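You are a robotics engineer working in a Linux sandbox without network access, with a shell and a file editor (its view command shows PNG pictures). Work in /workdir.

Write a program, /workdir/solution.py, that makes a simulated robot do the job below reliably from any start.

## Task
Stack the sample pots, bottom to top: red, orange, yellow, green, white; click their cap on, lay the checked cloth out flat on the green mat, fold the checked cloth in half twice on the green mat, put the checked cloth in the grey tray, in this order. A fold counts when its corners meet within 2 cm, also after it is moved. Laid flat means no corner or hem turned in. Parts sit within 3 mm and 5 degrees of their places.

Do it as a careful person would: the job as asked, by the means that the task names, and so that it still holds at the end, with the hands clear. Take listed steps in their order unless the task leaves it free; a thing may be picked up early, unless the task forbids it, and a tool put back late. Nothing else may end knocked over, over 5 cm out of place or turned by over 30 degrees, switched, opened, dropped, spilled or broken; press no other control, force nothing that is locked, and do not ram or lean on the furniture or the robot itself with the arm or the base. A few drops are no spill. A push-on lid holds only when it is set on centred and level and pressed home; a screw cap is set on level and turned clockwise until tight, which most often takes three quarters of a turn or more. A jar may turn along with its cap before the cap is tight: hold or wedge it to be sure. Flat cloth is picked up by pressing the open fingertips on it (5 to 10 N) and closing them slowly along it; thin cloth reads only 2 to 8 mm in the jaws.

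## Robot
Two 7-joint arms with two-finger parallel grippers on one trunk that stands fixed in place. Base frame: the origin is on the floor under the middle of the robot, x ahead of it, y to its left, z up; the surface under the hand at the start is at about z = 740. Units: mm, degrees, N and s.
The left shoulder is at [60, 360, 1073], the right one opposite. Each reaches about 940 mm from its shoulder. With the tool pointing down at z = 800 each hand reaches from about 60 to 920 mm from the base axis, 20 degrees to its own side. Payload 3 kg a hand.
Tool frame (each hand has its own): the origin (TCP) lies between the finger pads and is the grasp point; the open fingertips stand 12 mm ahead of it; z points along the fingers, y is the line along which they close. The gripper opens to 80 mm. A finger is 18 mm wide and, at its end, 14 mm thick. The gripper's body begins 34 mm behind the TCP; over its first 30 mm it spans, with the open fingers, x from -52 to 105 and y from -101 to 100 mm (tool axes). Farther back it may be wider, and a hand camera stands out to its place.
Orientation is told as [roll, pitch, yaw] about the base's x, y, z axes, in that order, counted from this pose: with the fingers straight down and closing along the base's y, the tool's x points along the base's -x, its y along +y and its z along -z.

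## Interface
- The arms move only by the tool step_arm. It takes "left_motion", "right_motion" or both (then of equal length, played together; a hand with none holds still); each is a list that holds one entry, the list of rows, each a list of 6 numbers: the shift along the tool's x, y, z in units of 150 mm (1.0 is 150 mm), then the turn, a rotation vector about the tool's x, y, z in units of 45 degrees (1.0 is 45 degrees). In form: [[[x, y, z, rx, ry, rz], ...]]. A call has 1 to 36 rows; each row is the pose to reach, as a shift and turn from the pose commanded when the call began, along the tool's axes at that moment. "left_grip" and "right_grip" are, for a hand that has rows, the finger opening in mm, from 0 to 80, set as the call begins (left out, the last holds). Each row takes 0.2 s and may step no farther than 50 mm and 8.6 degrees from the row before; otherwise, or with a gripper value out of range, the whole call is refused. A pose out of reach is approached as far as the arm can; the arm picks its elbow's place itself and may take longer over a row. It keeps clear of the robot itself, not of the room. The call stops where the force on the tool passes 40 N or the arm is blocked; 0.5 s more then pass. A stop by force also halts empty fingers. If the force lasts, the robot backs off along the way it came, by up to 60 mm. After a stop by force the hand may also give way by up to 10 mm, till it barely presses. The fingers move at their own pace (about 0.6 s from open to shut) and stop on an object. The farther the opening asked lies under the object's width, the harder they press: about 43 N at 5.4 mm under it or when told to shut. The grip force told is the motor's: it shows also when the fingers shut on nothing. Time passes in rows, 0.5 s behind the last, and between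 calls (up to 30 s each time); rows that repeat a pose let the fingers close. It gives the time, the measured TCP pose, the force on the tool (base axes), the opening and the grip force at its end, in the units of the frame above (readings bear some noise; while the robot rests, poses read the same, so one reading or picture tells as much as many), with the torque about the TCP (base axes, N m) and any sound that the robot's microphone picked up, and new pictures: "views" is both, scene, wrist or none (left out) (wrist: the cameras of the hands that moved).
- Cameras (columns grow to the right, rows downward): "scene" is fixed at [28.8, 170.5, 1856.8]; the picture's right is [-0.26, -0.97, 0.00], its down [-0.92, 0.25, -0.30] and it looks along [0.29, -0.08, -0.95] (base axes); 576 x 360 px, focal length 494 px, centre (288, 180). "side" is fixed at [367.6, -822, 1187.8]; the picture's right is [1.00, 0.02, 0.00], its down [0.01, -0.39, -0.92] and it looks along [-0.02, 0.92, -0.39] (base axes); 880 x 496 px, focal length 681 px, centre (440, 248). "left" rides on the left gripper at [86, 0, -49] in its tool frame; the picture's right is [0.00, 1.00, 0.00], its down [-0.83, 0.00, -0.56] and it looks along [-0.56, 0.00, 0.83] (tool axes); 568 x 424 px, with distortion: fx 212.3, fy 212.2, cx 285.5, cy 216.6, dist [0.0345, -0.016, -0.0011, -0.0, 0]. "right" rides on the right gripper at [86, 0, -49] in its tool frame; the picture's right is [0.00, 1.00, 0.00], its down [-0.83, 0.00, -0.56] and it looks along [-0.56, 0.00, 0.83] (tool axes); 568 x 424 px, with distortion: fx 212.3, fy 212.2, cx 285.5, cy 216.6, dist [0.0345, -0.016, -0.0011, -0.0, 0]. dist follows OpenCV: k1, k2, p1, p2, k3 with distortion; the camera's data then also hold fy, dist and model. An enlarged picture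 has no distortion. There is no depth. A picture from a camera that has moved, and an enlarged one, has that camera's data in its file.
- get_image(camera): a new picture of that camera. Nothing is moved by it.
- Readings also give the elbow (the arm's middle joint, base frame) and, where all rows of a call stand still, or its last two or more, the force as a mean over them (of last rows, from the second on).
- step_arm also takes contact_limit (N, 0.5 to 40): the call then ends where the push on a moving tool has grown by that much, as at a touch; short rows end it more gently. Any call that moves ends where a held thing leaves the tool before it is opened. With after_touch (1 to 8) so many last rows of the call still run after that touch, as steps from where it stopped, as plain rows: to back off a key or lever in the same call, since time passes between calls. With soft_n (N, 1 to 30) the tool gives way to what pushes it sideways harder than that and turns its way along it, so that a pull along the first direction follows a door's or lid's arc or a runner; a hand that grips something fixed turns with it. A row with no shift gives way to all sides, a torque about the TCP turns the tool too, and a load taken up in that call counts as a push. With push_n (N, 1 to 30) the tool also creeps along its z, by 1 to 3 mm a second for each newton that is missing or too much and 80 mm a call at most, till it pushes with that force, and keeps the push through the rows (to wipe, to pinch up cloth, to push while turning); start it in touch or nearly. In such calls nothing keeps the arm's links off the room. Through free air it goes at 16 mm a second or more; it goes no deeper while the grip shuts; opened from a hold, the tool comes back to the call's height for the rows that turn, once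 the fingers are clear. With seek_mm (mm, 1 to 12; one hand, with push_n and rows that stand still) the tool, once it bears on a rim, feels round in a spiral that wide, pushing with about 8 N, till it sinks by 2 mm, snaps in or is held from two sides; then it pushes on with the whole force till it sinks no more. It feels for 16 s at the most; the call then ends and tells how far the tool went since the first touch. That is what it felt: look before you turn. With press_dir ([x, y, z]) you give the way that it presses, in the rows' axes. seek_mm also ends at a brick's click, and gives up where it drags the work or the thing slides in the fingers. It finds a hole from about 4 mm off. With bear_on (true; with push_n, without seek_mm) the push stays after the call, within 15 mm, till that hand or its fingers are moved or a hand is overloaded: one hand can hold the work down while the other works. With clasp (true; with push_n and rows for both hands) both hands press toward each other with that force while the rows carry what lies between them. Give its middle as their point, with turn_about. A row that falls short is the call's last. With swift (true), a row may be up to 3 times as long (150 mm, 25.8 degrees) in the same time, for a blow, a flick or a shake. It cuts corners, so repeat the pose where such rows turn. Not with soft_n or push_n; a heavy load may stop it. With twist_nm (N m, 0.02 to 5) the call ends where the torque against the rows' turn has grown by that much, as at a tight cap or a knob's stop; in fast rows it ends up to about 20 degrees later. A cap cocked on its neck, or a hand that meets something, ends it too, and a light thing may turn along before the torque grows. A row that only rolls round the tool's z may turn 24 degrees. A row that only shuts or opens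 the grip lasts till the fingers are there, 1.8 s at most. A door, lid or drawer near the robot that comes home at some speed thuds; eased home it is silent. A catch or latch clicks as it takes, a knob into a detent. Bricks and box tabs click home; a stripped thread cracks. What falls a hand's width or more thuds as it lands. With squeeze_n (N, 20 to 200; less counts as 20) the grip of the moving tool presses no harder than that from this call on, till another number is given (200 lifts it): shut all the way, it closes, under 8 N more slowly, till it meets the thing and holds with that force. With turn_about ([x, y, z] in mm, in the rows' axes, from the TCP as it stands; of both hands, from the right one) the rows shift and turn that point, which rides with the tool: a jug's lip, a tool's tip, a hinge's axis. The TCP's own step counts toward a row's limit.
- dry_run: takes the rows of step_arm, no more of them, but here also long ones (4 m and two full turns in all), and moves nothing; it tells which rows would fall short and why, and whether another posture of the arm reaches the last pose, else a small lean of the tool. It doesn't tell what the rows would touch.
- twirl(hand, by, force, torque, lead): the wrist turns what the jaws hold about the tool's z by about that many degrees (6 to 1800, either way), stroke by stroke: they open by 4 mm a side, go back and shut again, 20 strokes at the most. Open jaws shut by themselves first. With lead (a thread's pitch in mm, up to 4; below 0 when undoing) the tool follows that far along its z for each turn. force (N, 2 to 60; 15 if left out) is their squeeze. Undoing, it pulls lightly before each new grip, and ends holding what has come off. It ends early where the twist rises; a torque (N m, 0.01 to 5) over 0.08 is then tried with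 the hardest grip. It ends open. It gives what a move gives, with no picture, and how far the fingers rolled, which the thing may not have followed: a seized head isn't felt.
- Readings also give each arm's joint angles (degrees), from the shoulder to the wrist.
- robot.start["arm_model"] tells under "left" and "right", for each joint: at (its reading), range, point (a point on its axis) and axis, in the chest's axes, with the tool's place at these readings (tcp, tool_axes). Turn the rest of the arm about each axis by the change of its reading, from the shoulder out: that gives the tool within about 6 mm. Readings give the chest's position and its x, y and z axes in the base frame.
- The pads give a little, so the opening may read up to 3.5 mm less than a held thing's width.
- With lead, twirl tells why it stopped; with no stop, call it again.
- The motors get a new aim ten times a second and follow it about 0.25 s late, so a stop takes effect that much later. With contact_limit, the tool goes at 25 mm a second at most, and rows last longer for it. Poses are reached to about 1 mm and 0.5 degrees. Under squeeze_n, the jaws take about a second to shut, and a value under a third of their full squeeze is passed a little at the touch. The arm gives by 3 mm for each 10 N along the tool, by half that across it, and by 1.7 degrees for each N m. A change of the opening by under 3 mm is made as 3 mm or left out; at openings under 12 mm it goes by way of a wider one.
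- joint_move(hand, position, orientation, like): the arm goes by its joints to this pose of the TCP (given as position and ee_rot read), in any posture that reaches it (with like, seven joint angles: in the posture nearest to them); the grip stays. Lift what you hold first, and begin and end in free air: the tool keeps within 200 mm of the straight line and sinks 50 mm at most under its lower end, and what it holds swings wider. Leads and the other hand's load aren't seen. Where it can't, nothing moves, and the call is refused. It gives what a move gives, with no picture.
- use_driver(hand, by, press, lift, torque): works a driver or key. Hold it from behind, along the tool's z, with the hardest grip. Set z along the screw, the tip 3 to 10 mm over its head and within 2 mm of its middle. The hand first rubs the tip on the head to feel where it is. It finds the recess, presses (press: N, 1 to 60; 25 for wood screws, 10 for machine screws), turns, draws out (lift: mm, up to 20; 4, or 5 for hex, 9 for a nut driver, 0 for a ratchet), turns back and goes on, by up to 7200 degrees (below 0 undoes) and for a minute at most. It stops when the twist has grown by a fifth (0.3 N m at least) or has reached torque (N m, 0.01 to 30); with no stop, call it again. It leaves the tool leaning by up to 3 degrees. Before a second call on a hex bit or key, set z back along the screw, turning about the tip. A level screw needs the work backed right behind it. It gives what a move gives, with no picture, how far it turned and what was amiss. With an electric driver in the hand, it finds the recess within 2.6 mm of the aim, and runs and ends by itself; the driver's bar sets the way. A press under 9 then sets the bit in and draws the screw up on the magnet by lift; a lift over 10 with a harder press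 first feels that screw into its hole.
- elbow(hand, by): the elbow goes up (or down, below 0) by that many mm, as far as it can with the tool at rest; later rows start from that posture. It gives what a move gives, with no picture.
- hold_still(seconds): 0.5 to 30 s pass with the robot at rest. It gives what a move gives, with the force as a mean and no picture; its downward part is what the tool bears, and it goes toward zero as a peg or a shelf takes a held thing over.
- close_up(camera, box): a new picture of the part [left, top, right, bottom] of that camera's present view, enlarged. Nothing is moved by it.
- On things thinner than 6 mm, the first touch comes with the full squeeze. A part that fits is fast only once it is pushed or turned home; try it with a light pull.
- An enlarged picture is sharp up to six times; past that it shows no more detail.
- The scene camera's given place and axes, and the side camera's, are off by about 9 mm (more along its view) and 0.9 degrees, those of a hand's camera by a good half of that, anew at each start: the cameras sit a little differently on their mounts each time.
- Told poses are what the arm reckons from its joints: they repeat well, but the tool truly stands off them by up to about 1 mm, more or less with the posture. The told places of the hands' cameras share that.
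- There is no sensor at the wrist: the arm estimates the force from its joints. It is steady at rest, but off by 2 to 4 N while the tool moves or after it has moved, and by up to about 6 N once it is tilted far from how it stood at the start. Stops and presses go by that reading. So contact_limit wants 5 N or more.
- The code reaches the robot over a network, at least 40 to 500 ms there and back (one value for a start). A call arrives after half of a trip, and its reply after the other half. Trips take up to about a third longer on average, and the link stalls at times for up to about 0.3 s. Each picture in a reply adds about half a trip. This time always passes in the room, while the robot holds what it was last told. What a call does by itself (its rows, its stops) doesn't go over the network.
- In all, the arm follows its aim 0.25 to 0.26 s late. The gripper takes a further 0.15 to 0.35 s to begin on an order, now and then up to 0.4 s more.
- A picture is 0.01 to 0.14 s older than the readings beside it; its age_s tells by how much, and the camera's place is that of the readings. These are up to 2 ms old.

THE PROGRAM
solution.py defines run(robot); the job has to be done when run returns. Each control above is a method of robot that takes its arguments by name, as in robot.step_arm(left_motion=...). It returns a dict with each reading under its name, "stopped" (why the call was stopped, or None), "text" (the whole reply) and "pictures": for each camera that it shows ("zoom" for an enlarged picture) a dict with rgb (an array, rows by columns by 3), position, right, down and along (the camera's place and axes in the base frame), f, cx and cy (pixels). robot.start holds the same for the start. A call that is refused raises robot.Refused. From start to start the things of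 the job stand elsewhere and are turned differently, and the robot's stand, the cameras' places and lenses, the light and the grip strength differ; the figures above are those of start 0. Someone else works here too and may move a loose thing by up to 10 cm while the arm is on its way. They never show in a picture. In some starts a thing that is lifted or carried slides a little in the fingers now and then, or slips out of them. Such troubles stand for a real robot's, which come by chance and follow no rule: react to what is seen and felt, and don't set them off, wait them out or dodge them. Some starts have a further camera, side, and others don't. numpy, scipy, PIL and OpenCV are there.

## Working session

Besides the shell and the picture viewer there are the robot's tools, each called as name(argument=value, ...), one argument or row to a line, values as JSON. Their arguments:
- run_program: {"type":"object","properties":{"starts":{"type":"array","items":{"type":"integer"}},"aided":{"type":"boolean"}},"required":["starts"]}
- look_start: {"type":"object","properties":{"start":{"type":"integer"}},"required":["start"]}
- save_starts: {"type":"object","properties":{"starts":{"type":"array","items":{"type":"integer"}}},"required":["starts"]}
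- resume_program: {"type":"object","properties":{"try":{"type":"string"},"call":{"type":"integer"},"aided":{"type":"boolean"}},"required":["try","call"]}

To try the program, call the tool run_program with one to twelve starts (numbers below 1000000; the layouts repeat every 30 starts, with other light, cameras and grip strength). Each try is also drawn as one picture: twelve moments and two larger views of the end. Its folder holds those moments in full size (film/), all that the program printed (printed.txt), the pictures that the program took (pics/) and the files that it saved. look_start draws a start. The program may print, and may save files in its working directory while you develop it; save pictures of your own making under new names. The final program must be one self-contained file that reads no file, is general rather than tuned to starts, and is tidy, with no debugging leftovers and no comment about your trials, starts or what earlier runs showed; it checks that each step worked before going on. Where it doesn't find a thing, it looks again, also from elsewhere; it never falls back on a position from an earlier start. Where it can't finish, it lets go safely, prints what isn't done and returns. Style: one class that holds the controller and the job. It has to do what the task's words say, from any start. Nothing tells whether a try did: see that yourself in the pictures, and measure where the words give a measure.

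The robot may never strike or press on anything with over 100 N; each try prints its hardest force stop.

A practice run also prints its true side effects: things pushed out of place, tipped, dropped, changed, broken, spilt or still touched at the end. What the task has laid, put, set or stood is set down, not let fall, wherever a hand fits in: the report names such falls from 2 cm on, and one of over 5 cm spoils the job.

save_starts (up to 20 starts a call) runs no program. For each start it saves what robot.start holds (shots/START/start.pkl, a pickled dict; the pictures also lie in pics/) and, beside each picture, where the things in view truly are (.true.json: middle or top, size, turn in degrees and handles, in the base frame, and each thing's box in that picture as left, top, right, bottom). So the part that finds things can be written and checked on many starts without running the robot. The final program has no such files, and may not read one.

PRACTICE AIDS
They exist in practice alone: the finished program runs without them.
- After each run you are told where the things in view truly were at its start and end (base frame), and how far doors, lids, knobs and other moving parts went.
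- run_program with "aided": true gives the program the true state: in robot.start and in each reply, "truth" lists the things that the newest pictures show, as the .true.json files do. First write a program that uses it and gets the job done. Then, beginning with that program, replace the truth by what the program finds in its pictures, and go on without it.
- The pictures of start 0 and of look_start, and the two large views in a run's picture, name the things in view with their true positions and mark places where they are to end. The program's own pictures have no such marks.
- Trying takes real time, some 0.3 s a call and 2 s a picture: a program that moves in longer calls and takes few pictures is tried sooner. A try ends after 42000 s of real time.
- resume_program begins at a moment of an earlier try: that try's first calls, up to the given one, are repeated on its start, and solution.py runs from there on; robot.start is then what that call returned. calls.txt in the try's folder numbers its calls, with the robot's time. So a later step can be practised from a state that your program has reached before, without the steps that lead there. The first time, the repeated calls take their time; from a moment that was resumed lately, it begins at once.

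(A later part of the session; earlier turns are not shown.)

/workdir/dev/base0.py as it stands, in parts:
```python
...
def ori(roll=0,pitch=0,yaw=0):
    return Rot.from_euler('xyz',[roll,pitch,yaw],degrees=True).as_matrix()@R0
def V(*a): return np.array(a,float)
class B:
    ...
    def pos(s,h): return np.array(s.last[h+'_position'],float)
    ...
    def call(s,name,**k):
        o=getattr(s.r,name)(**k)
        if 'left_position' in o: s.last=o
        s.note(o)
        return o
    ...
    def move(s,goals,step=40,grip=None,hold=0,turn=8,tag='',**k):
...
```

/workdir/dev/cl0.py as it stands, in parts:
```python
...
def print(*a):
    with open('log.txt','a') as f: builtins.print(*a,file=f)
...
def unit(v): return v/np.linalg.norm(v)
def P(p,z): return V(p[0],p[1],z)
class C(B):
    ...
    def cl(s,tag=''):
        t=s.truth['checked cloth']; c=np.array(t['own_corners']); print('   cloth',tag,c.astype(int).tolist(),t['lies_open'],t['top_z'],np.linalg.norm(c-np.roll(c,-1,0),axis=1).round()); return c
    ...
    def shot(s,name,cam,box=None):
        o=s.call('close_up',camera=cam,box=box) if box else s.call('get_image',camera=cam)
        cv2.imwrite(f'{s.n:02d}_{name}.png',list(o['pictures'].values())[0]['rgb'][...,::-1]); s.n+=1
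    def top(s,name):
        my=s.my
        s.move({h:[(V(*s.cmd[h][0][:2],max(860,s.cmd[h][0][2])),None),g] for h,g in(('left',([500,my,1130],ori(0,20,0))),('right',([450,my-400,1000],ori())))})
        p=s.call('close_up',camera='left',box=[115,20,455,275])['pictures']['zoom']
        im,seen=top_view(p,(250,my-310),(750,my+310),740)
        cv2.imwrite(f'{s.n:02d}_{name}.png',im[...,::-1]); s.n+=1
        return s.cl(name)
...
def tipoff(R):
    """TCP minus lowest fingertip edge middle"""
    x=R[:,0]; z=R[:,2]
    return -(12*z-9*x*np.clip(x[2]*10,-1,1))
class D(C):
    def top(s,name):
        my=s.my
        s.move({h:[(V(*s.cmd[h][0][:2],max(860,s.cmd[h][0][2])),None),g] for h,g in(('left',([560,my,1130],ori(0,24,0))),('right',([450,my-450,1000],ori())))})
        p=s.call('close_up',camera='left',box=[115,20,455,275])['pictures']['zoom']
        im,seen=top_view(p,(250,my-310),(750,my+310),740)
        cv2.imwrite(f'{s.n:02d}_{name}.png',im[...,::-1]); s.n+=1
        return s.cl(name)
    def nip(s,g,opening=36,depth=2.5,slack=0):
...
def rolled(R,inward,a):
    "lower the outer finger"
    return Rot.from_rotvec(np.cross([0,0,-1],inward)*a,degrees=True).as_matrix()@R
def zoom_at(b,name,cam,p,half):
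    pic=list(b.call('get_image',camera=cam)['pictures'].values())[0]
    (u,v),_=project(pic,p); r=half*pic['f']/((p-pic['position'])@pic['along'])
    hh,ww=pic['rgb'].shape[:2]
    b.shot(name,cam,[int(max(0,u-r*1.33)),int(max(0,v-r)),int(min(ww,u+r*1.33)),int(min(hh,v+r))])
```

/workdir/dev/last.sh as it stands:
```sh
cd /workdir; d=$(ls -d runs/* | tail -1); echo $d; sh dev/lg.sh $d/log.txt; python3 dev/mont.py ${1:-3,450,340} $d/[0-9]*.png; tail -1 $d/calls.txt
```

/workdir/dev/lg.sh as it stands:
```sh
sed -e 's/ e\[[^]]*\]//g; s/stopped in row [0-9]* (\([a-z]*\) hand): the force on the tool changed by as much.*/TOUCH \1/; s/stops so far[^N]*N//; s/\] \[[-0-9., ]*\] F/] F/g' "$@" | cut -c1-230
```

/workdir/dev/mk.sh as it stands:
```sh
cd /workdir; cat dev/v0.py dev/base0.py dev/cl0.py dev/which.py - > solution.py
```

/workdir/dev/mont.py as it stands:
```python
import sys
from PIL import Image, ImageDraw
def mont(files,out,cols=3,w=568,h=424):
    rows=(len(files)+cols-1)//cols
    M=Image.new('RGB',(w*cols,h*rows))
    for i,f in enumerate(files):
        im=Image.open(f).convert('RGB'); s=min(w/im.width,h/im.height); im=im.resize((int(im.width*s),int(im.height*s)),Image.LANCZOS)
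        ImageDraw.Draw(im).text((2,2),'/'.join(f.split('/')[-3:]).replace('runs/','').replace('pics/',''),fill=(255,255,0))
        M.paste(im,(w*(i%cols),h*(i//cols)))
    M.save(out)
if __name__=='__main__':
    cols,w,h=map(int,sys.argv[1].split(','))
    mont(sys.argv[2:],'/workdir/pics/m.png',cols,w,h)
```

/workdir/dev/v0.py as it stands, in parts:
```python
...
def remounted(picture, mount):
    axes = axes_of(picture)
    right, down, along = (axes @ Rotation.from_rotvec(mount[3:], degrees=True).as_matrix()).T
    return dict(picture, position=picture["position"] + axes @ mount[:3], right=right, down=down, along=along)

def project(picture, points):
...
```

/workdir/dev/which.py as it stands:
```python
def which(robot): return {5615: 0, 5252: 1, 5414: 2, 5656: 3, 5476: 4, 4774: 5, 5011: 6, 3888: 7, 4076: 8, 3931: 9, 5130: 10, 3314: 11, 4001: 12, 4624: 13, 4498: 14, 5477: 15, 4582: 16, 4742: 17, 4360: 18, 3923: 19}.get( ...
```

View /workdir/pics/m.png

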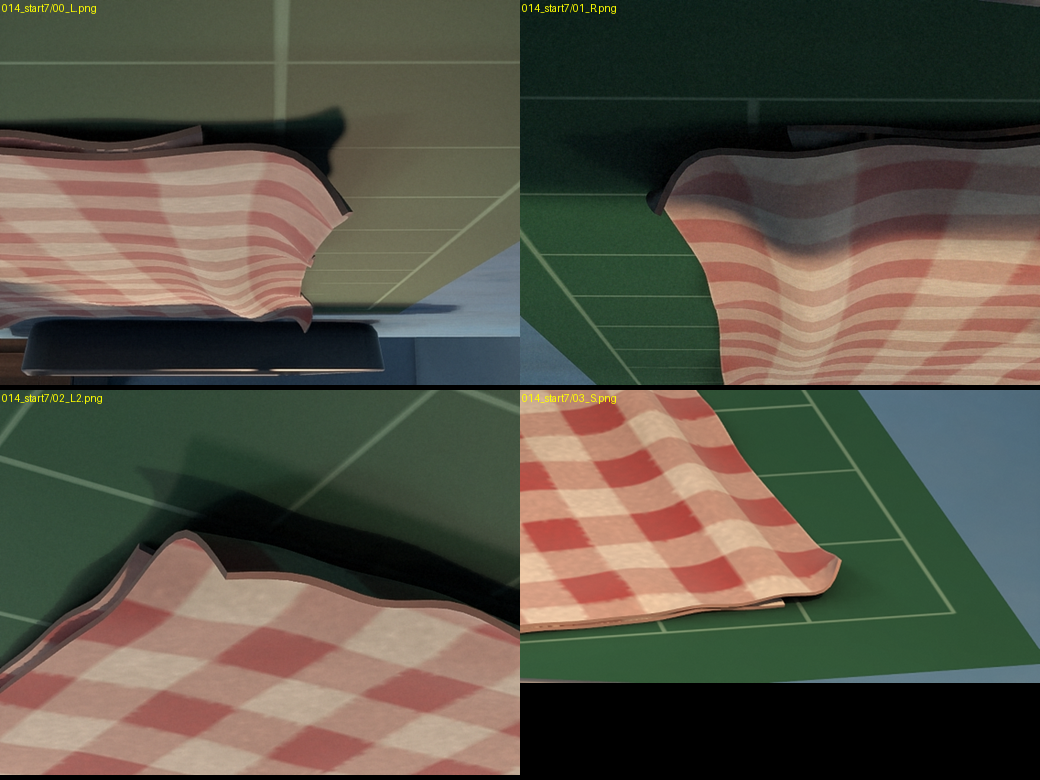

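```bash
cd /workdir && sh dev/mk.sh <<'E'
def run(robot):
    b=D(robot); c=b.cl()
    i=np.argsort(c[:,0]); near=dict(zip(H,sorted(i[:2],key=lambda k:-c[k,1]))); far=dict(zip(H,sorted(i[2:],key=lambda k:-c[k,1])))
    X=V(1,0,0); R={h:ori(0,25,90*SG[h]) for h in H}
    b.nip({h:(c[near[h]]+V(-3,-10*SG[h],0),rolled(R[h],X,1),X) for h in H},opening=32); c=b.cl()
    p0={h:b.pos(h) for h in H}; p1={h:P(c[far[h]]+V(-20,-10*SG[h],0),744.5)+tipoff(R[h]) for h in H}
    b.move({h:[(p0[h]+V(20,0,40),R[h]),(P((p0[h]+p1[h])/2,755+150),R[h])] for h in H},step=25,tag='peak'); b.cl()
    b.move({h:(p1[h]+V(-45,0,50),R[h]) for h in H},step=20,tag='near'); c=b.cl()
    b.shot('nearL','left')
    p1={h:P(c[far[h]]+V(-20,-10*SG[h],0),744.5)+tipoff(R[h]) for h in H}
    b.move({h:(p1[h],R[h]) for h in H},step=12,tag='down'); b.cl()
    b.shot('downL','left')
    b.move({h:(None,None) for h in H},grip=14); b.cl()
    b.move({h:(b.cmd[h][0]+V(50,0,0),None) for h in H},step=8); b.cl()
    c=b.top('fold1')
    h='left'; Y=V(0,-1,0); Q=ori(0,0,0)
    xm=c[:,0].mean()-88; yl=c[:,1].max(); yr=c[:,1].min()
    b.move({'right':(V(450,-250,1000),None)})
    b.nip({h:(V(xm,yl,0),rolled(Q,Y,2),Y)},opening=40); c=b.cl(); yr=c[:,1].min()
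    b.shot('pinch2',h)
    p0=b.pos(h); p1=V(xm,yr+20,759)
    b.move({h:[(p0+V(0,-20,40),Q),(P((p0+p1)/2,755+170),Q)]},step=25,tag='peak'); b.cl()
    zoom_at(b,'peak','side',V(xm,350,820),150)
    b.move({h:(p1+V(0,45,50),Q)},step=20,tag='near'); c=b.cl()
    zoom_at(b,'near','side',V(xm,200,780),100)
    b.move({h:(p1,Q)},step=12,tag='down'); b.cl()
    zoom_at(b,'down','side',V(xm,200,780),100)
    b.move({h:(None,None)},grip=14); b.cl()
    b.move({h:(b.cmd[h][0]+V(0,-45,0),None)},step=8); b.cl()
    b.top('fold2')
    zoom_at(b,'end','side',V(xm,200,780),100)
E
```

```text
(no output)
```

resume_program(
  try="008_start7",
  call=111,
  aided=true,
)

```text
start 7: the program ran to its end; ended at 371 s after 35 calls; force stops 0; side effects: none; picture: runs/015_start7/film.png
truly, at the start (base frame, mm): red sample pot middle [394.0, 50.0, 760.0], turned 6.0 degrees; orange sample pot middle [303.0, -157.0, 760.0], turned -87.0 degrees; yellow sample pot middle [383.0, -128.0, 760.0], turned -92.0 degrees; green sample pot middle [397.0, -49.0, 760.0], turned 36.0 degrees; white sample pot middle [307.0, 37.0, 760.0], turned -125.0 degrees; black pot cap middle [302.0, -61.0, 748.0], turned 5.0 degrees; checked cloth middle [445.0, 388.0, 763.0], its own corners [[411.0, 348.0, 741.0], [492.0, 271.0, 744.0], [400.0, 348.0, 741.0], [386.0, 559.0, 743.0]], 19% lying open; grey tray top [573.0, -45.0, 744.0], turned -90.0 degrees; grey tray middle [573.0, -45.0, 755.0], turned -90.0 degrees
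truly, at the end (base frame, mm): red sample pot middle [394.0, 50.0, 760.0], turned 6.0 degrees; orange sample pot middle [303.0, -157.0, 760.0], turned -87.0 degrees; yellow sample pot middle [383.0, -128.0, 760.0], turned -92.0 degrees; green sample pot middle [397.0, -49.0, 760.0], turned 36.0 degrees; white sample pot middle [307.0, 37.0, 760.0], turned -125.0 degrees; black pot cap middle [302.0, -61.0, 748.0], turned 5.0 degrees; checked cloth middle [462.0, 369.0, 741.0], its own corners [[634.0, 157.0, 741.0], [282.0, 171.0, 741.0], [290.0, 578.0, 741.0], [644.0, 568.0, 748.0]], 99% lying open; green mat top [498.0, 395.0, 740.0], turned -90.0 degrees; grey tray top [582.0, -67.0, 744.0], turned -102.0 degrees; grey tray middle [582.0, -67.0, 755.0], turned -102.0 degrees
```

```bash
cd /workdir && sh dev/last.sh
```

```text
runs/015_start7
   cloth  [[646, 149, 741], [294, 153, 741], [299, 567, 741], [653, 559, 749]] 0.99 749.0 [352. 414. 354. 410.]
over 310.1 l [294.0, 554.3, 767.4] F[1.6, 1.6, 1.5] o31.6 g0.0 r [292.2, 166.5, 766.1] F[1.8, 0.4, -2.1] o32.0 g0.0
touch 313.1 l [295.2, 554.2, 756.1] F[0.1, -0.2, 4.0] o31.6 g0.0 TOUCH left
touch 315.9 r [291.3, 166.2, 756.2] F[0.9, 0.0, -0.6] o32.0 g0.1 TOUCH right
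press 317.4 l [295.2, 554.6, 755.9] F[1.0, 0.7, 4.1] o31.6 g0.1 r [291.3, 166.3, 755.9] F[0.3, 0.2, 4.8] o32.0 g0.1
shut 318.9 l [295.4, 554.9, 756.9] F[2.4, 1.2, 2.6] o0.0 g31.2 r [291.8, 166.3, 756.3] F[0.0, -0.6, 5.6] o0.0 g31.2
   joints left [13, 29, -50, 153, 65, 48, -8]
   joints right [68, 38, 6, 118, 93, 3, 69]
   cloth shut [[640, 149, 741], [295, 159, 740], [295, 567, 741], [644, 560, 749]] 1.0 749.0 [345. 408. 349. 411.]
   cloth  [[640, 149, 741], [295, 159, 740], [295, 567, 741], [644, 560, 749]] 1.0 749.0 [345. 408. 349. 411.]
peak 322.2 l [460.6, 552.2, 905.1] F[1.4, 1.5, 1.2] o0.0 g31.1 r [455.8, 162.7, 905.5] F[0.7, 0.0, -1.9] o0.0 g30.8
   cloth  [[640, 149, 741], [288, 155, 741], [290, 567, 741], [644, 560, 749]] 1.0 749.0 [352. 412. 354. 411.]
near 324.8 l [578.9, 546.7, 808.4] F[1.0, 0.7, 2.9] o0.0 g30.4 r [575.0, 161.8, 809.2] F[1.1, 1.2, -1.6] o0.0 g31.2
   cloth  [[640, 149, 741], [288, 155, 741], [290, 567, 741], [644, 560, 749]] 1.0 749.0 [352. 412. 354. 411.]
down 327.4 l [624.1, 547.4, 757.9] F[0.8, 0.6, 2.8] o0.0 g30.5 r [620.1, 161.5, 759.8] F[0.9, 0.3, -1.8] o0.0 g31.6
   cloth  [[641, 150, 741], [288, 155, 741], [290, 567, 741], [645, 563, 741]] 1.0 745.0 [353. 412. 355. 413.]
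 329.6 l [624.1, 547.0, 758.3] F[0.9, 0.5, 2.8] o13.9 g0.1 r [620.0, 161.3, 759.9] F[1.0, 0.3, -1.7] o13.9 g0.0
   cloth  [[641, 150, 741], [288, 155, 741], [290, 567, 741], [645, 563, 741]] 1.0 745.0 [353. 412. 355. 413.]
 331.9 l [673.5, 547.5, 758.4] F[1.2, 1.3, 2.1] o13.9 g0.1 r [670.0, 160.8, 759.9] F[1.8, 0.2, -1.1] o13.9 g0.1
   cloth  [[640, 150, 741], [288, 155, 741], [290, 567, 741], [644, 561, 748]] 1.0 748.0 [352. 412. 354. 411.]
 335.8 l [560.9, 395.5, 1131.3] F[1.6, -0.3, 2.1] o13.9 g0.1 r [448.7, -53.7, 998.3] F[0.8, -0.7, -2.0] o13.9 g0.0
   cloth fold1 [[640, 150, 741], [288, 155, 741], [290, 567, 741], [644, 561, 748]] 1.0 748.0 [352. 412. 354. 411.]
 338.3 r [448.7, -249.8, 1000.6] F[-0.2, 0.3, -0.2] o13.9 g0.0
over 342.7 l [376.5, 565.5, 763.2] F[1.4, 0.8, 1.6] o40.0 g0.0
touch 345.5 l [377.3, 566.9, 753.3] F[1.1, 0.8, 2.2] o40.0 g0.0 TOUCH left
press 346.8 l [377.3, 566.9, 753.2] F[0.4, -0.2, 7.9] o40.0 g0.0
shut 348.7 l [377.5, 567.2, 753.8] F[2.5, 0.2, 6.8] o0.0 g31.3
   joints left [12, 27, -32, 150, 66, 17, -82]
   cloth shut [[634, 157, 741], [282, 171, 741], [291, 577, 741], [643, 568, 748]] 0.99 748.0 [352. 406. 352. 411.]
   cloth  [[634, 157, 741], [282, 171, 741], [291, 577, 741], [643, 568, 748]] 0.99 748.0 [352. 406. 352. 411.]
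peak 352.6 l [377.7, 372.5, 923.0] F[1.9, 0.2, 0.9] o0.0 g31.6
   cloth  [[634, 157, 741], [282, 171, 741], [290, 578, 741], [644, 568, 748]] 0.99 748.0 [352. 407. 354. 411.]
near 356.7 l [378.4, 221.8, 808.8] F[1.7, 1.4, 1.0] o0.0 g30.7
   cloth  [[634, 157, 741], [282, 171, 741], [290, 578, 741], [644, 568, 748]] 0.99 748.0 [352. 407. 354. 411.]
down 360.0 l [378.2, 176.8, 759.0] F[1.2, 0.2, 2.5] o0.0 g30.9
   cloth  [[634, 157, 741], [282, 171, 741], [290, 578, 741], [644, 568, 748]] 0.99 748.0 [352. 407. 354. 411.]
 362.7 l [378.3, 176.7, 759.3] F[1.3, 0.2, 2.4] o13.9 g0.1
   cloth  [[634, 157, 741], [282, 171, 741], [290, 578, 741], [644, 568, 748]] 0.99 748.0 [352. 407. 354. 411.]
 364.8 l [378.9, 131.5, 759.3] F[1.6, 0.7, 1.2] o13.9 g0.2
   cloth  [[634, 157, 741], [282, 171, 741], [290, 578, 741], [644, 568, 748]] 0.99 748.0 [352. 407. 354. 411.]
 368.6 l [558.7, 396.5, 1129.7] F[1.7, -1.1, 0.4] o13.9 g0.0 r [450.8, -54.3, 1000.4] F[0.6, -1.8, -1.2] o13.9 g0.0
   cloth fold2 [[634, 157, 741], [282, 171, 741], [290, 578, 741], [644, 568, 748]] 0.99 748.0 [352. 407. 354. 411.]
146 370.2 s close_up
```

View /workdir/pics/m.png

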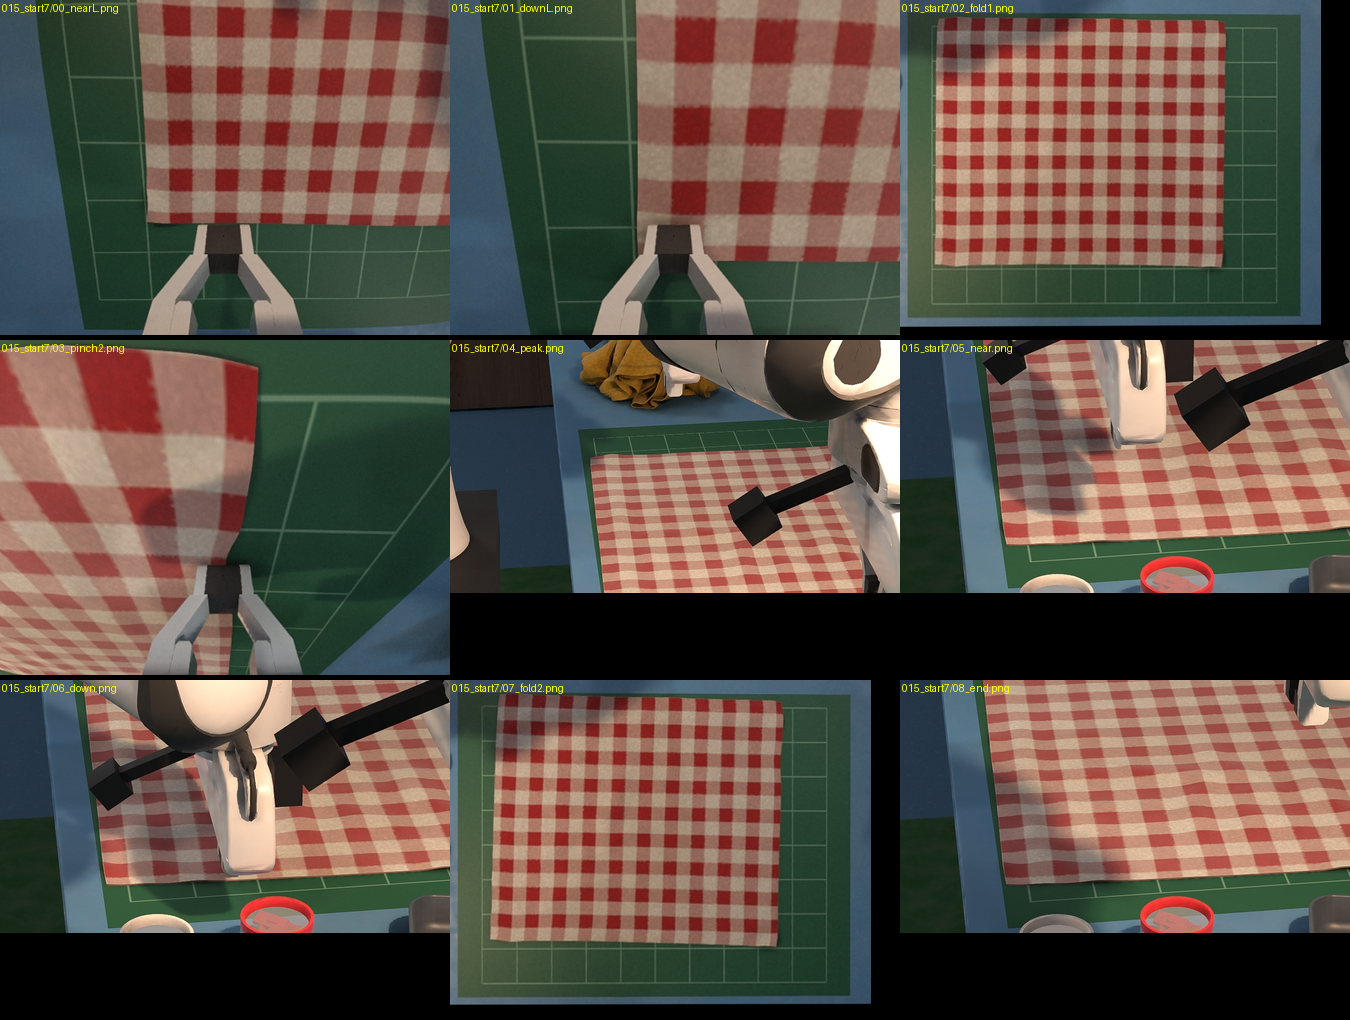

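```bash
cd /workdir && python3 dev/t2.py | grep -A1 '^7'
```

```text
7 [ 0.63  3.45  7.47 -0.05  0.57  0.1   4.57 -1.06  6.05  0.09  0.36 -0.33 -0.21 -1.59  0.03 -0.27  1.64] 0.16128138957294524 [548, 588, 548, 537, 548, 518, 552, 530] 0.2658097743988037
    [ 0.44  3.24  7.58 -0.09  0.61  0.09  4.61 -0.94  5.96  0.1   0.34 -0.32 -0.17 -1.6   0.02 -0.29  1.76] 0.17248459698089036 [588, 548, 537, 548, 518, 552]
```

```bash
cd /workdir && cat >> dev/cl0.py <<'E'
M7={'left':V(.63,3.45,7.47,-.05,.57,.1),'right':V(4.57,-1.06,6.05,.09,.36,-.33)}
def hem_along(b,h,p,inward):
    pic=remounted(b.call('get_image',camera=h)['pictures'][h],M7[h])
    t=np.arange(-50,60,.5); side=np.cross(inward,[0,0,1])
    pts=P(p,743)+t[:,None,None]*inward+np.arange(-8,9,2)[None,:,None]*side
    px,_=project(pic,pts); rgb=cv2.remap(pic['rgb'],px.astype(np.float32),None,cv2.INTER_LINEAR).astype(float).mean(1)
    m=rgb[:,0]>rgb[:,1]; k=np.nonzero(~m)[0].max()
    return P(p,740)+t[k]*inward
E
sh dev/mk.sh <<'E'
import re
def run(robot):
    b=D(robot); h='left'
    b.move({'right':(V(450,-350,1000),None)})
    trials=[(a,g,d,ro,pi) for a in (16,22,28) for g,d,ro,pi in ((4,3.5,0,0),(14,3.5,0,0),(14,3.5,1.5,0),(14,6,0,0),(14,3.5,0,20),(4,3.5,0,20))]
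    for n,(a,g,d,ro,pi) in enumerate(trials):
        c=b.cl(); i,j=((0,3),(3,2),(1,0))[n%3]; t=(0.15+0.14*(n//3)) if n%3==0 else 0.1+0.11*(n//3)
        if n%3==2: t=1-t
        p=c[i]+(c[j]-c[i])*t; e=unit((c[j]-c[i])*V(1,1,0)); inw=np.cross([0,0,1],e)
        yaw=np.degrees(np.arctan2(e[1],e[0])); yaw=(yaw+135)%180-135
        R=ori(0,pi,yaw)
        b.move({h:[(P(b.cmd[h][0],max(800,b.cmd[h][0][2])),None),(P(p,800),ori(0,20,yaw))]},grip=60)
        p=hem_along(b,h,p,inw)
        R=rolled(R,inw,ro); at=p+inw*(a-g)/2+tipoff(R)
        b.move({h:(at+V(0,0,10),R)},grip=a+g,squeeze_n=200)
        b.move({h:(at-V(0,0,6),None)},contact_limit=5,step=1.5)
        o=b.move({h:(b.pos(h)-V(0,0,d),None)},step=1.5); f=o[h+'_force'][2]
        o=b.move({h:(None,None)},grip=0); o1=o[h+'_opening']; f2=o[h+'_force'][2]; st=o['stopped']
        o=b.move({h:(at+V(0,0,15),None)},step=10)
        b.shot(f'{a}_{g}_{d}_{ro}_{pi}',h,[205,230,365,350])
        print('T',n%3,'a,g,d,roll,pitch',a,g,d,ro,pi,'F',f,f2,'open',o1,o[h+'_opening'],(st or '')[-90:-50])
        b.move({h:(at+V(0,0,4),None)},step=10)
        b.move({h:(None,None)},grip=14)
        b.move({h:(at+V(0,0,4)-inw*40,None)},step=12)
    b.top('end')
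E
```

```text
(no output)
```

resume_program(
  try="008_start7",
  call=111,
  aided=true,
)

```text
start 7: the program ran to its end; ended at 634 s after 201 calls; force stops 0; side effects: none; picture: runs/016_start7/film.png
truly, at the start (base frame, mm): red sample pot middle [394.0, 50.0, 760.0], turned 6.0 degrees; orange sample pot middle [303.0, -157.0, 760.0], turned -87.0 degrees; yellow sample pot middle [383.0, -128.0, 760.0], turned -92.0 degrees; green sample pot middle [397.0, -49.0, 760.0], turned 36.0 degrees; white sample pot middle [307.0, 37.0, 760.0], turned -125.0 degrees; black pot cap middle [302.0, -61.0, 748.0], turned 5.0 degrees; checked cloth middle [445.0, 388.0, 763.0], its own corners [[411.0, 348.0, 741.0], [492.0, 271.0, 744.0], [400.0, 348.0, 741.0], [386.0, 559.0, 743.0]], 19% lying open; grey tray top [573.0, -45.0, 744.0], turned -90.0 degrees; grey tray middle [573.0, -45.0, 755.0], turned -90.0 degrees
truly, at the end (base frame, mm): red sample pot middle [394.0, 50.0, 760.0], turned 6.0 degrees; orange sample pot middle [303.0, -157.0, 760.0], turned -87.0 degrees; yellow sample pot middle [383.0, -128.0, 760.0], turned -92.0 degrees; green sample pot middle [397.0, -49.0, 760.0], turned 36.0 degrees; white sample pot middle [307.0, 37.0, 760.0], turned -125.0 degrees; black pot cap middle [302.0, -61.0, 748.0], turned 5.0 degrees; checked cloth middle [582.0, 346.0, 741.0], its own corners [[741.0, 132.0, 741.0], [399.0, 148.0, 741.0], [426.0, 560.0, 741.0], [757.0, 537.0, 757.0]], 97% lying open; green mat top [498.0, 395.0, 740.0], turned -90.0 degrees; grey tray top [582.0, -67.0, 744.0], turned -102.0 degrees; grey tray middle [582.0, -67.0, 755.0], turned -102.0 degrees
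```

```bash
cd /workdir && sh dev/last.sh 6,230,172 | grep '^T'
```

```text
T 0 a,g,d,roll,pitch 16 4 3.5 0 0 F 8.5 9.9 open 0.0 0.0 
T 1 a,g,d,roll,pitch 16 14 3.5 0 0 F 11.9 10.9 open 0.0 0.0 
T 2 a,g,d,roll,pitch 16 14 3.5 1.5 0 F 8.8 16.1 open 4.1 1.7 
T 0 a,g,d,roll,pitch 16 14 6 0 0 F 12.7 13.4 open 0.0 0.0 
T 1 a,g,d,roll,pitch 16 14 3.5 0 20 F 10.9 10.1 open 0.0 0.0 
T 2 a,g,d,roll,pitch 16 4 3.5 0 20 F 8.7 10.2 open 0.0 0.0 
T 0 a,g,d,roll,pitch 22 4 3.5 0 0 F 8.5 7.6 open 0.0 0.0 
T 1 a,g,d,roll,pitch 22 14 3.5 0 0 F 9.0 9.4 open 2.0 2.0 
T 2 a,g,d,roll,pitch 22 14 3.5 1.5 0 F 7.9 10.8 open 6.1 1.9 
T 0 a,g,d,roll,pitch 22 14 6 0 0 F 12.4 13.3 open 1.9 1.9 
T 1 a,g,d,roll,pitch 22 14 3.5 0 20 F 8.1 9.3 open 1.0 1.0 
T 2 a,g,d,roll,pitch 22 4 3.5 0 20 F 11.6 10.9 open 0.0 0.0 
T 0 a,g,d,roll,pitch 28 4 3.5 0 0 F 6.4 10.0 open 2.6 2.6 
T 1 a,g,d,roll,pitch 28 14 3.5 0 0 F 9.5 10.3 open 1.9 1.7 
T 2 a,g,d,roll,pitch 28 14 3.5 1.5 0 F 8.0 10.5 open 2.0 2.0 
T 0 a,g,d,roll,pitch 28 14 6 0 0 F 11.7 12.4 open 2.2 2.0 
T 1 a,g,d,roll,pitch 28 14 3.5 0 20 F 9.0 8.8 open 2.2 2.2 
T 2 a,g,d,roll,pitch 28 4 3.5 0 20 F 10.1 11.4 open 2.4 2.4 
```

View /workdir/pics/m.png

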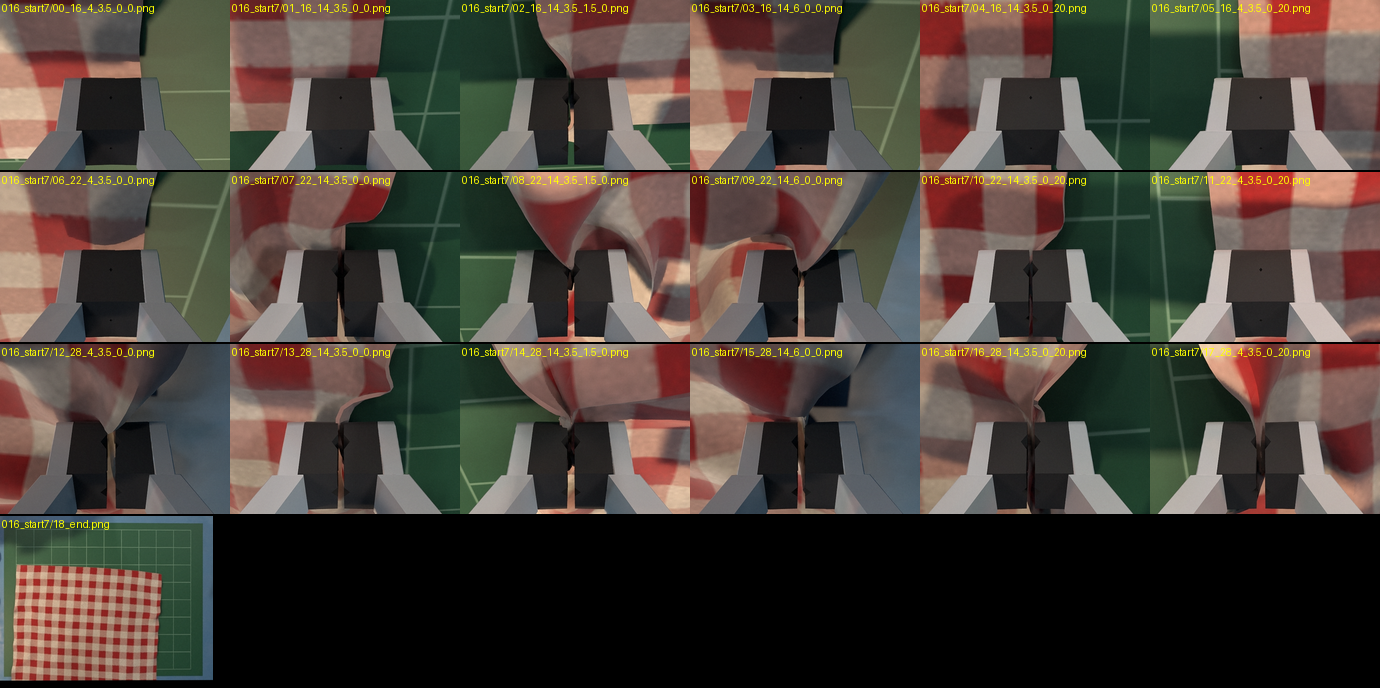

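```bash
cd /workdir && cat >> dev/cl0.py <<'E'
def bite(b,g,a=26,gap=13,roll=1.2,depth=3.5):
    o=b.nip({h:(p+inw*(a-gap)/2,rolled(R,inw,roll),inw) for h,(p,R,inw) in g.items()},opening=a+gap,depth=depth)
    assert all(o[h+'_opening']>0.5 for h in g)
E
sh dev/mk.sh <<'E'
def run(robot):
    b=D(robot); c=b.cl()
    i=np.argsort(c[:,0]); near=dict(zip(H,sorted(i[:2],key=lambda k:-c[k,1]))); far=dict(zip(H,sorted(i[2:],key=lambda k:-c[k,1])))
    X=V(1,0,0); R={h:ori(0,25,90*SG[h]) for h in H}
    bite(b,{h:(c[near[h]]+V(0,-10*SG[h],0),R[h],X) for h in H}); c=b.cl()
    p0={h:b.pos(h) for h in H}; p1={h:P(c[far[h]]+V(-30,-10*SG[h],0),745)+tipoff(R[h]) for h in H}
    b.move({h:[(p0[h]+V(20,0,40),R[h]),(P((p0[h]+p1[h])/2,755+140),R[h])] for h in H},step=25,tag='peak'); b.cl()
    b.move({h:(p1[h]+V(-50,0,50),R[h]) for h in H},step=20,tag='near'); c=b.cl()
    b.shot('nearL','left')
    p1={h:P(c[far[h]]+V(-30,-10*SG[h],0),745)+tipoff(R[h]) for h in H}
    b.move({h:(p1[h],R[h]) for h in H},step=12,tag='down'); b.cl()
    b.shot('downL','left')
    b.move({h:(None,None) for h in H},grip=14); b.cl()
    b.move({h:(b.cmd[h][0]+V(55,0,0),None) for h in H},step=8); b.cl()
    c=b.top('fold1')
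    h='left'; Y=V(0,-1,0); Q=ori(0,0,0)
    xm=c[:,0].mean()-88; yl=c[:,1].max(); yr=c[:,1].min()
    b.move({'right':(V(450,-350,1000),None)})
    bite(b,{h:(V(xm,yl,740),Q,Y)},a=30,roll=2); c=b.cl(); yr=c[:,1].min()
    b.shot('pinch2',h)
    p0=b.pos(h); p1=V(xm,yr+34,759)
    b.move({h:[(p0+V(0,-20,40),Q),(P((p0+p1)/2,755+160),Q)]},step=25,tag='peak'); b.cl()
    zoom_at(b,'peak','side',V(xm,350,820),150)
    b.move({h:(p1+V(0,50,50),Q)},step=20,tag='near'); c=b.cl()
    zoom_at(b,'near','side',V(xm,200,780),100)
    b.move({h:(p1,Q)},step=12,tag='down'); b.cl()
    zoom_at(b,'down','side',V(xm,200,780),100)
    b.move({h:(None,None)},grip=14); b.cl()
    b.move({h:(b.cmd[h][0]+V(0,-50,0),None)},step=8); b.cl()
    b.top('fold2')
    zoom_at(b,'end','side',V(xm,200,780),100)
E
```

```text
(no output)
```

resume_program(
  try="008_start7",
  call=111,
  aided=true,
)

```text
start 7: the program crashed; ended at 348 s after 19 calls; force stops 1, the hardest at 42 N; side effects: checked cloth is still touched; picture: runs/017_start7/film.png
truly, at the start (base frame, mm): red sample pot middle [394.0, 50.0, 760.0], turned 6.0 degrees; orange sample pot middle [303.0, -157.0, 760.0], turned -87.0 degrees; yellow sample pot middle [383.0, -128.0, 760.0], turned -92.0 degrees; green sample pot middle [397.0, -49.0, 760.0], turned 36.0 degrees; white sample pot middle [307.0, 37.0, 760.0], turned -125.0 degrees; black pot cap middle [302.0, -61.0, 748.0], turned 5.0 degrees; checked cloth middle [445.0, 388.0, 763.0], its own corners [[411.0, 348.0, 741.0], [492.0, 271.0, 744.0], [400.0, 348.0, 741.0], [386.0, 559.0, 743.0]], 19% lying open; grey tray top [573.0, -45.0, 744.0], turned -90.0 degrees; grey tray middle [573.0, -45.0, 755.0], turned -90.0 degrees
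truly, at the end (base frame, mm): red sample pot middle [394.0, 50.0, 760.0], turned 6.0 degrees; orange sample pot middle [303.0, -157.0, 760.0], turned -87.0 degrees; yellow sample pot middle [383.0, -128.0, 760.0], turned -92.0 degrees; green sample pot middle [397.0, -49.0, 760.0], turned 36.0 degrees; white sample pot middle [307.0, 37.0, 760.0], turned -125.0 degrees; black pot cap middle [302.0, -61.0, 748.0], turned 5.0 degrees; checked cloth middle [530.0, 325.0, 743.0], its own corners [[735.0, 178.0, 741.0], [631.0, 165.0, 752.0], [307.0, 397.0, 741.0], [596.0, 567.0, 748.0]], 72% lying open; green mat top [498.0, 395.0, 740.0], turned -90.0 degrees; grey tray top [582.0, -67.0, 744.0], turned -102.0 degrees; yellow t-shirt middle [391.0, 845.0, 770.0], its own corners (two of the hem, then the upper outer ends) [[314.0, 866.0, 742.0], [380.0, 816.0, 744.0], [379.0, 759.0, 741.0], [336.0, 934.0, 741.0]], the middle of its top edge [490.0, 820.0, 749.0], 17% lying open; grey tray middle [582.0, -67.0, 755.0], turned -102.0 degrees
Traceback (most recent call last):
  File "solution.py", line 218, in run
    bite(b,{h:(V(xm,yl,740),Q,Y)},a=30,roll=2); c=b.cl(); yr=c[:,1].min()
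    ~~~~^^^^^^^^^^^^^^^^^^^^^^^^^^^^^^^^^^^^^^
  File "solution.py", line 198, in bite
    assert all(o[h+'_opening']>0.5 for h in g)
           ~~~^^^^^^^^^^^^^^^^^^^^^^^^^^^^^^^^
AssertionError
```

```bash
cd /workdir && sh dev/last.sh | grep -E 'cloth|shut|stop|reach|close_up'
```

```text
   cloth  [[646, 149, 741], [294, 153, 741], [299, 567, 741], [653, 559, 749]] 0.99 749.0 [352. 414. 354. 410.]
shut 318.4 l [305.8, 555.2, 756.8] F[0.3, -0.8, 6.1] o3.7 g7.9 r [300.0, 166.2, 756.5] F[0.2, 1.1, 0.5] o1.9 g39.8  stopped in row 1 (left hand): the force on the tool passed its limit at 42 N (the readings are from after the stop
   cloth shut [[624, 147, 741], [300, 157, 742], [305, 561, 740], [629, 557, 749]] 0.94 755.0 [324. 404. 324. 410.]
   cloth  [[624, 147, 741], [300, 157, 742], [305, 561, 740], [629, 557, 749]] 0.94 755.0 [324. 404. 324. 410.]
   cloth  [[660, 145, 741], [446, 152, 881], [273, 474, 741], [609, 553, 749]] 0.77 884.0 [256. 391. 345. 411.]
   cloth  [[666, 145, 741], [544, 151, 796], [286, 452, 741], [606, 552, 749]] 0.73 799.0 [134. 400. 335. 411.]
   cloth  [[739, 160, 741], [636, 149, 746], [311, 375, 741], [594, 547, 743]] 0.71 763.0 [104. 396. 331. 413.]
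   cloth  [[739, 160, 741], [635, 150, 749], [310, 375, 741], [594, 548, 743]] 0.71 762.0 [105. 395. 333. 414.]
   cloth  [[739, 160, 741], [636, 147, 752], [310, 375, 741], [594, 547, 747]] 0.71 762.0 [104. 398. 332. 413.]
   cloth fold1 [[739, 160, 741], [636, 147, 752], [310, 375, 741], [594, 547, 747]] 0.71 762.0 [104. 398. 332. 413.]
shut 347.6 l [481.9, 538.4, 753.3] F[0.7, -1.4, 9.0] o0.0 g30.9 
   cloth shut [[735, 178, 741], [631, 165, 752], [307, 397, 741], [596, 567, 748]] 0.72 762.0 [105. 399. 335. 413.]
```

View /workdir/pics/m.png

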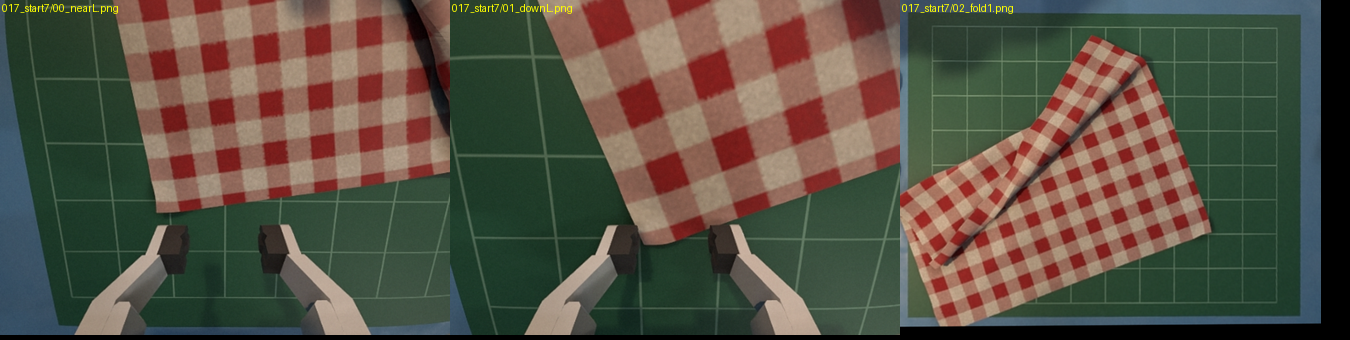

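```bash
cd /workdir && sh dev/mk.sh <<'E'
def run(robot):
    b=D(robot); c=b.cl()
    i=np.argsort(-c[:,0]); near=dict(zip(H,sorted(i[:2],key=lambda k:-c[k,1]))); far=dict(zip(H,sorted(i[2:],key=lambda k:-c[k,1])))
    X=V(-1,0,0); Z=V(0,0,1); R={h:ori(0,15,90*SG[h]) for h in H}
    bite(b,{h:(c[near[h]]+V(0,-10*SG[h],0),R[h],X) for h in H}); c=b.cl()
    p0={h:b.pos(h) for h in H}; p1={h:P(c[far[h]]-30*X+V(0,-10*SG[h],0),745)+tipoff(R[h]) for h in H}
    b.move({h:[(p0[h]+20*X+40*Z,R[h]),(P((p0[h]+p1[h])/2,755+140),R[h])] for h in H},step=25,tag='peak'); b.cl()
    b.move({h:(p1[h]-50*X+50*Z,R[h]) for h in H},step=20,tag='near'); c=b.cl()
    b.shot('nearL','left')
    p1={h:P(c[far[h]]-30*X+V(0,-10*SG[h],0),745)+tipoff(R[h]) for h in H}
    b.move({h:(p1[h],R[h]) for h in H},step=12,tag='down'); b.cl()
    b.shot('downL','left')
    b.move({h:(None,None) for h in H},grip=14); b.cl()
    b.move({h:(p1[h]+55*X,None) for h in H},step=8); b.cl()
    c=b.top('fold1')
    h='left'; Y=V(0,-1,0); Q=ori(0,15,0)
    xm=c[:,0].mean()+88; yl=c[:,1].max(); yr=c[:,1].min()
    b.move({'right':(V(450,-350,1000),None)})
    bite(b,{h:(V(xm,yl,740),Q,Y)},a=30,roll=2); c=b.cl(); yr=c[:,1].min()
    b.shot('pinch2',h)
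    p0=b.pos(h); p1=V(xm,yr+34,761)
    b.move({h:[(p0+V(0,-20,40),Q),(P((p0+p1)/2,755+160),Q)]},step=25,tag='peak'); b.cl()
    zoom_at(b,'peak','side',V(xm,350,820),150)
    b.move({h:(p1+V(0,50,50),Q)},step=20,tag='near'); c=b.cl()
    zoom_at(b,'near','side',V(xm,200,780),100)
    b.move({h:(p1,Q)},step=12,tag='down'); b.cl()
    zoom_at(b,'down','side',V(xm,200,780),100)
    b.move({h:(None,None)},grip=14); b.cl()
    b.move({h:(p1+V(0,-50,0),None)},step=8); b.cl()
    b.top('fold2')
    zoom_at(b,'end','side',V(xm,200,780),100)
E
```

```text
(no output)
```

resume_program(
  try="008_start7",
  call=111,
  aided=true,
)

```text
start 7: the program ran to its end; ended at 373 s after 35 calls; force stops 0; side effects: none; picture: runs/018_start7/film.png
truly, at the start (base frame, mm): red sample pot middle [394.0, 50.0, 760.0], turned 6.0 degrees; orange sample pot middle [303.0, -157.0, 760.0], turned -87.0 degrees; yellow sample pot middle [383.0, -128.0, 760.0], turned -92.0 degrees; green sample pot middle [397.0, -49.0, 760.0], turned 36.0 degrees; white sample pot middle [307.0, 37.0, 760.0], turned -125.0 degrees; black pot cap middle [302.0, -61.0, 748.0], turned 5.0 degrees; checked cloth middle [445.0, 388.0, 763.0], its own corners [[411.0, 348.0, 741.0], [492.0, 271.0, 744.0], [400.0, 348.0, 741.0], [386.0, 559.0, 743.0]], 19% lying open; grey tray top [573.0, -45.0, 744.0], turned -90.0 degrees; grey tray middle [573.0, -45.0, 755.0], turned -90.0 degrees
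truly, at the end (base frame, mm): red sample pot middle [394.0, 50.0, 760.0], turned 6.0 degrees; orange sample pot middle [303.0, -157.0, 760.0], turned -87.0 degrees; yellow sample pot middle [383.0, -128.0, 760.0], turned -92.0 degrees; green sample pot middle [397.0, -49.0, 760.0], turned 36.0 degrees; white sample pot middle [307.0, 37.0, 760.0], turned -125.0 degrees; black pot cap middle [302.0, -61.0, 748.0], turned 5.0 degrees; checked cloth middle [393.0, 283.0, 746.0], its own corners [[315.0, 170.0, 749.0], [300.0, 170.0, 741.0], [274.0, 369.0, 745.0], [337.0, 168.0, 760.0]], 31% lying open; green mat top [498.0, 395.0, 740.0], turned -90.0 degrees; grey tray top [582.0, -67.0, 744.0], turned -102.0 degrees; grey tray middle [582.0, -67.0, 755.0], turned -102.0 degrees
```

```bash
cd /workdir && sh dev/last.sh | grep -E 'cloth|shut|stop|reach|close_up|down'
```

```text
   cloth  [[646, 149, 741], [294, 153, 741], [299, 567, 741], [653, 559, 749]] 0.99 749.0 [352. 414. 354. 410.]
shut 319.0 l [647.0, 545.0, 754.9] F[0.2, -1.0, 9.9] o1.7 g40.2 r [640.4, 164.8, 755.3] F[-0.3, 0.5, 5.1] o1.9 g40.2
   cloth shut [[641, 159, 741], [307, 166, 741], [327, 580, 741], [647, 545, 755]] 0.95 755.0 [334. 414. 322. 386.]
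   cloth  [[641, 159, 741], [307, 166, 741], [327, 580, 741], [647, 545, 755]] 0.95 755.0 [334. 414. 322. 386.]
   cloth  [[489, 168, 877], [310, 168, 741], [322, 580, 741], [501, 554, 893]] 0.59 893.0 [225. 412. 236. 387.]
   cloth  [[387, 176, 795], [310, 168, 741], [321, 580, 741], [407, 563, 811]] 0.54 811.0 [ 94. 412. 112. 388.]
down 327.0 l [350.8, 565.1, 759.4] F[2.1, -0.7, 0.8] o1.5 g40.1 r [339.7, 184.2, 758.9] F[1.9, -0.1, -1.4] o1.9 g40.0
   cloth  [[340, 178, 745], [308, 169, 741], [309, 583, 741], [351, 565, 760]] 0.52 760.0 [ 33. 414.  49. 387.]
   cloth  [[341, 173, 757], [307, 173, 741], [309, 584, 741], [346, 565, 762]] 0.52 762.0 [ 38. 411.  47. 392.]
   cloth  [[322, 174, 749], [307, 173, 741], [308, 584, 741], [327, 573, 748]] 0.52 755.0 [ 17. 411.  23. 399.]
   cloth fold1 [[322, 174, 749], [307, 173, 741], [308, 584, 741], [327, 573, 748]] 0.52 755.0 [ 17. 411.  23. 399.]
shut 350.4 l [399.1, 575.9, 755.3] F[1.5, -2.9, 12.0] o2.6 g40.0
   cloth shut [[321, 195, 749], [306, 194, 741], [326, 608, 743], [340, 597, 758]] 0.5 759.0 [ 17. 414.  23. 403.]
   cloth  [[321, 195, 749], [306, 194, 741], [326, 608, 743], [340, 597, 758]] 0.5 759.0 [ 17. 414.  23. 403.]
   cloth  [[321, 195, 749], [306, 194, 741], [283, 526, 741], [343, 430, 895]] 0.39 911.0 [ 17. 333. 191. 278.]
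   cloth  [[321, 195, 749], [306, 194, 741], [261, 450, 746], [348, 309, 801]] 0.36 813.0 [ 17. 260. 175. 128.]
down 362.4 l [403.6, 228.2, 761.3] F[1.2, 1.3, 2.8] o2.4 g40.7
   cloth  [[317, 186, 749], [302, 186, 741], [268, 424, 744], [347, 260, 754]] 0.33 779.0 [ 17. 240. 182.  80.]
   cloth  [[317, 186, 749], [302, 186, 741], [267, 424, 744], [347, 261, 761]] 0.34 777.0 [ 17. 241. 182.  82.]
   cloth  [[315, 173, 749], [300, 174, 741], [276, 389, 745], [366, 236, 752]] 0.31 776.0 [ 17. 216. 178.  81.]
   cloth fold2 [[315, 170, 749], [300, 170, 741], [274, 369, 745], [337, 168, 760]] 0.31 773.0 [ 17. 201. 211.  25.]
146 373.0 s close_up
```

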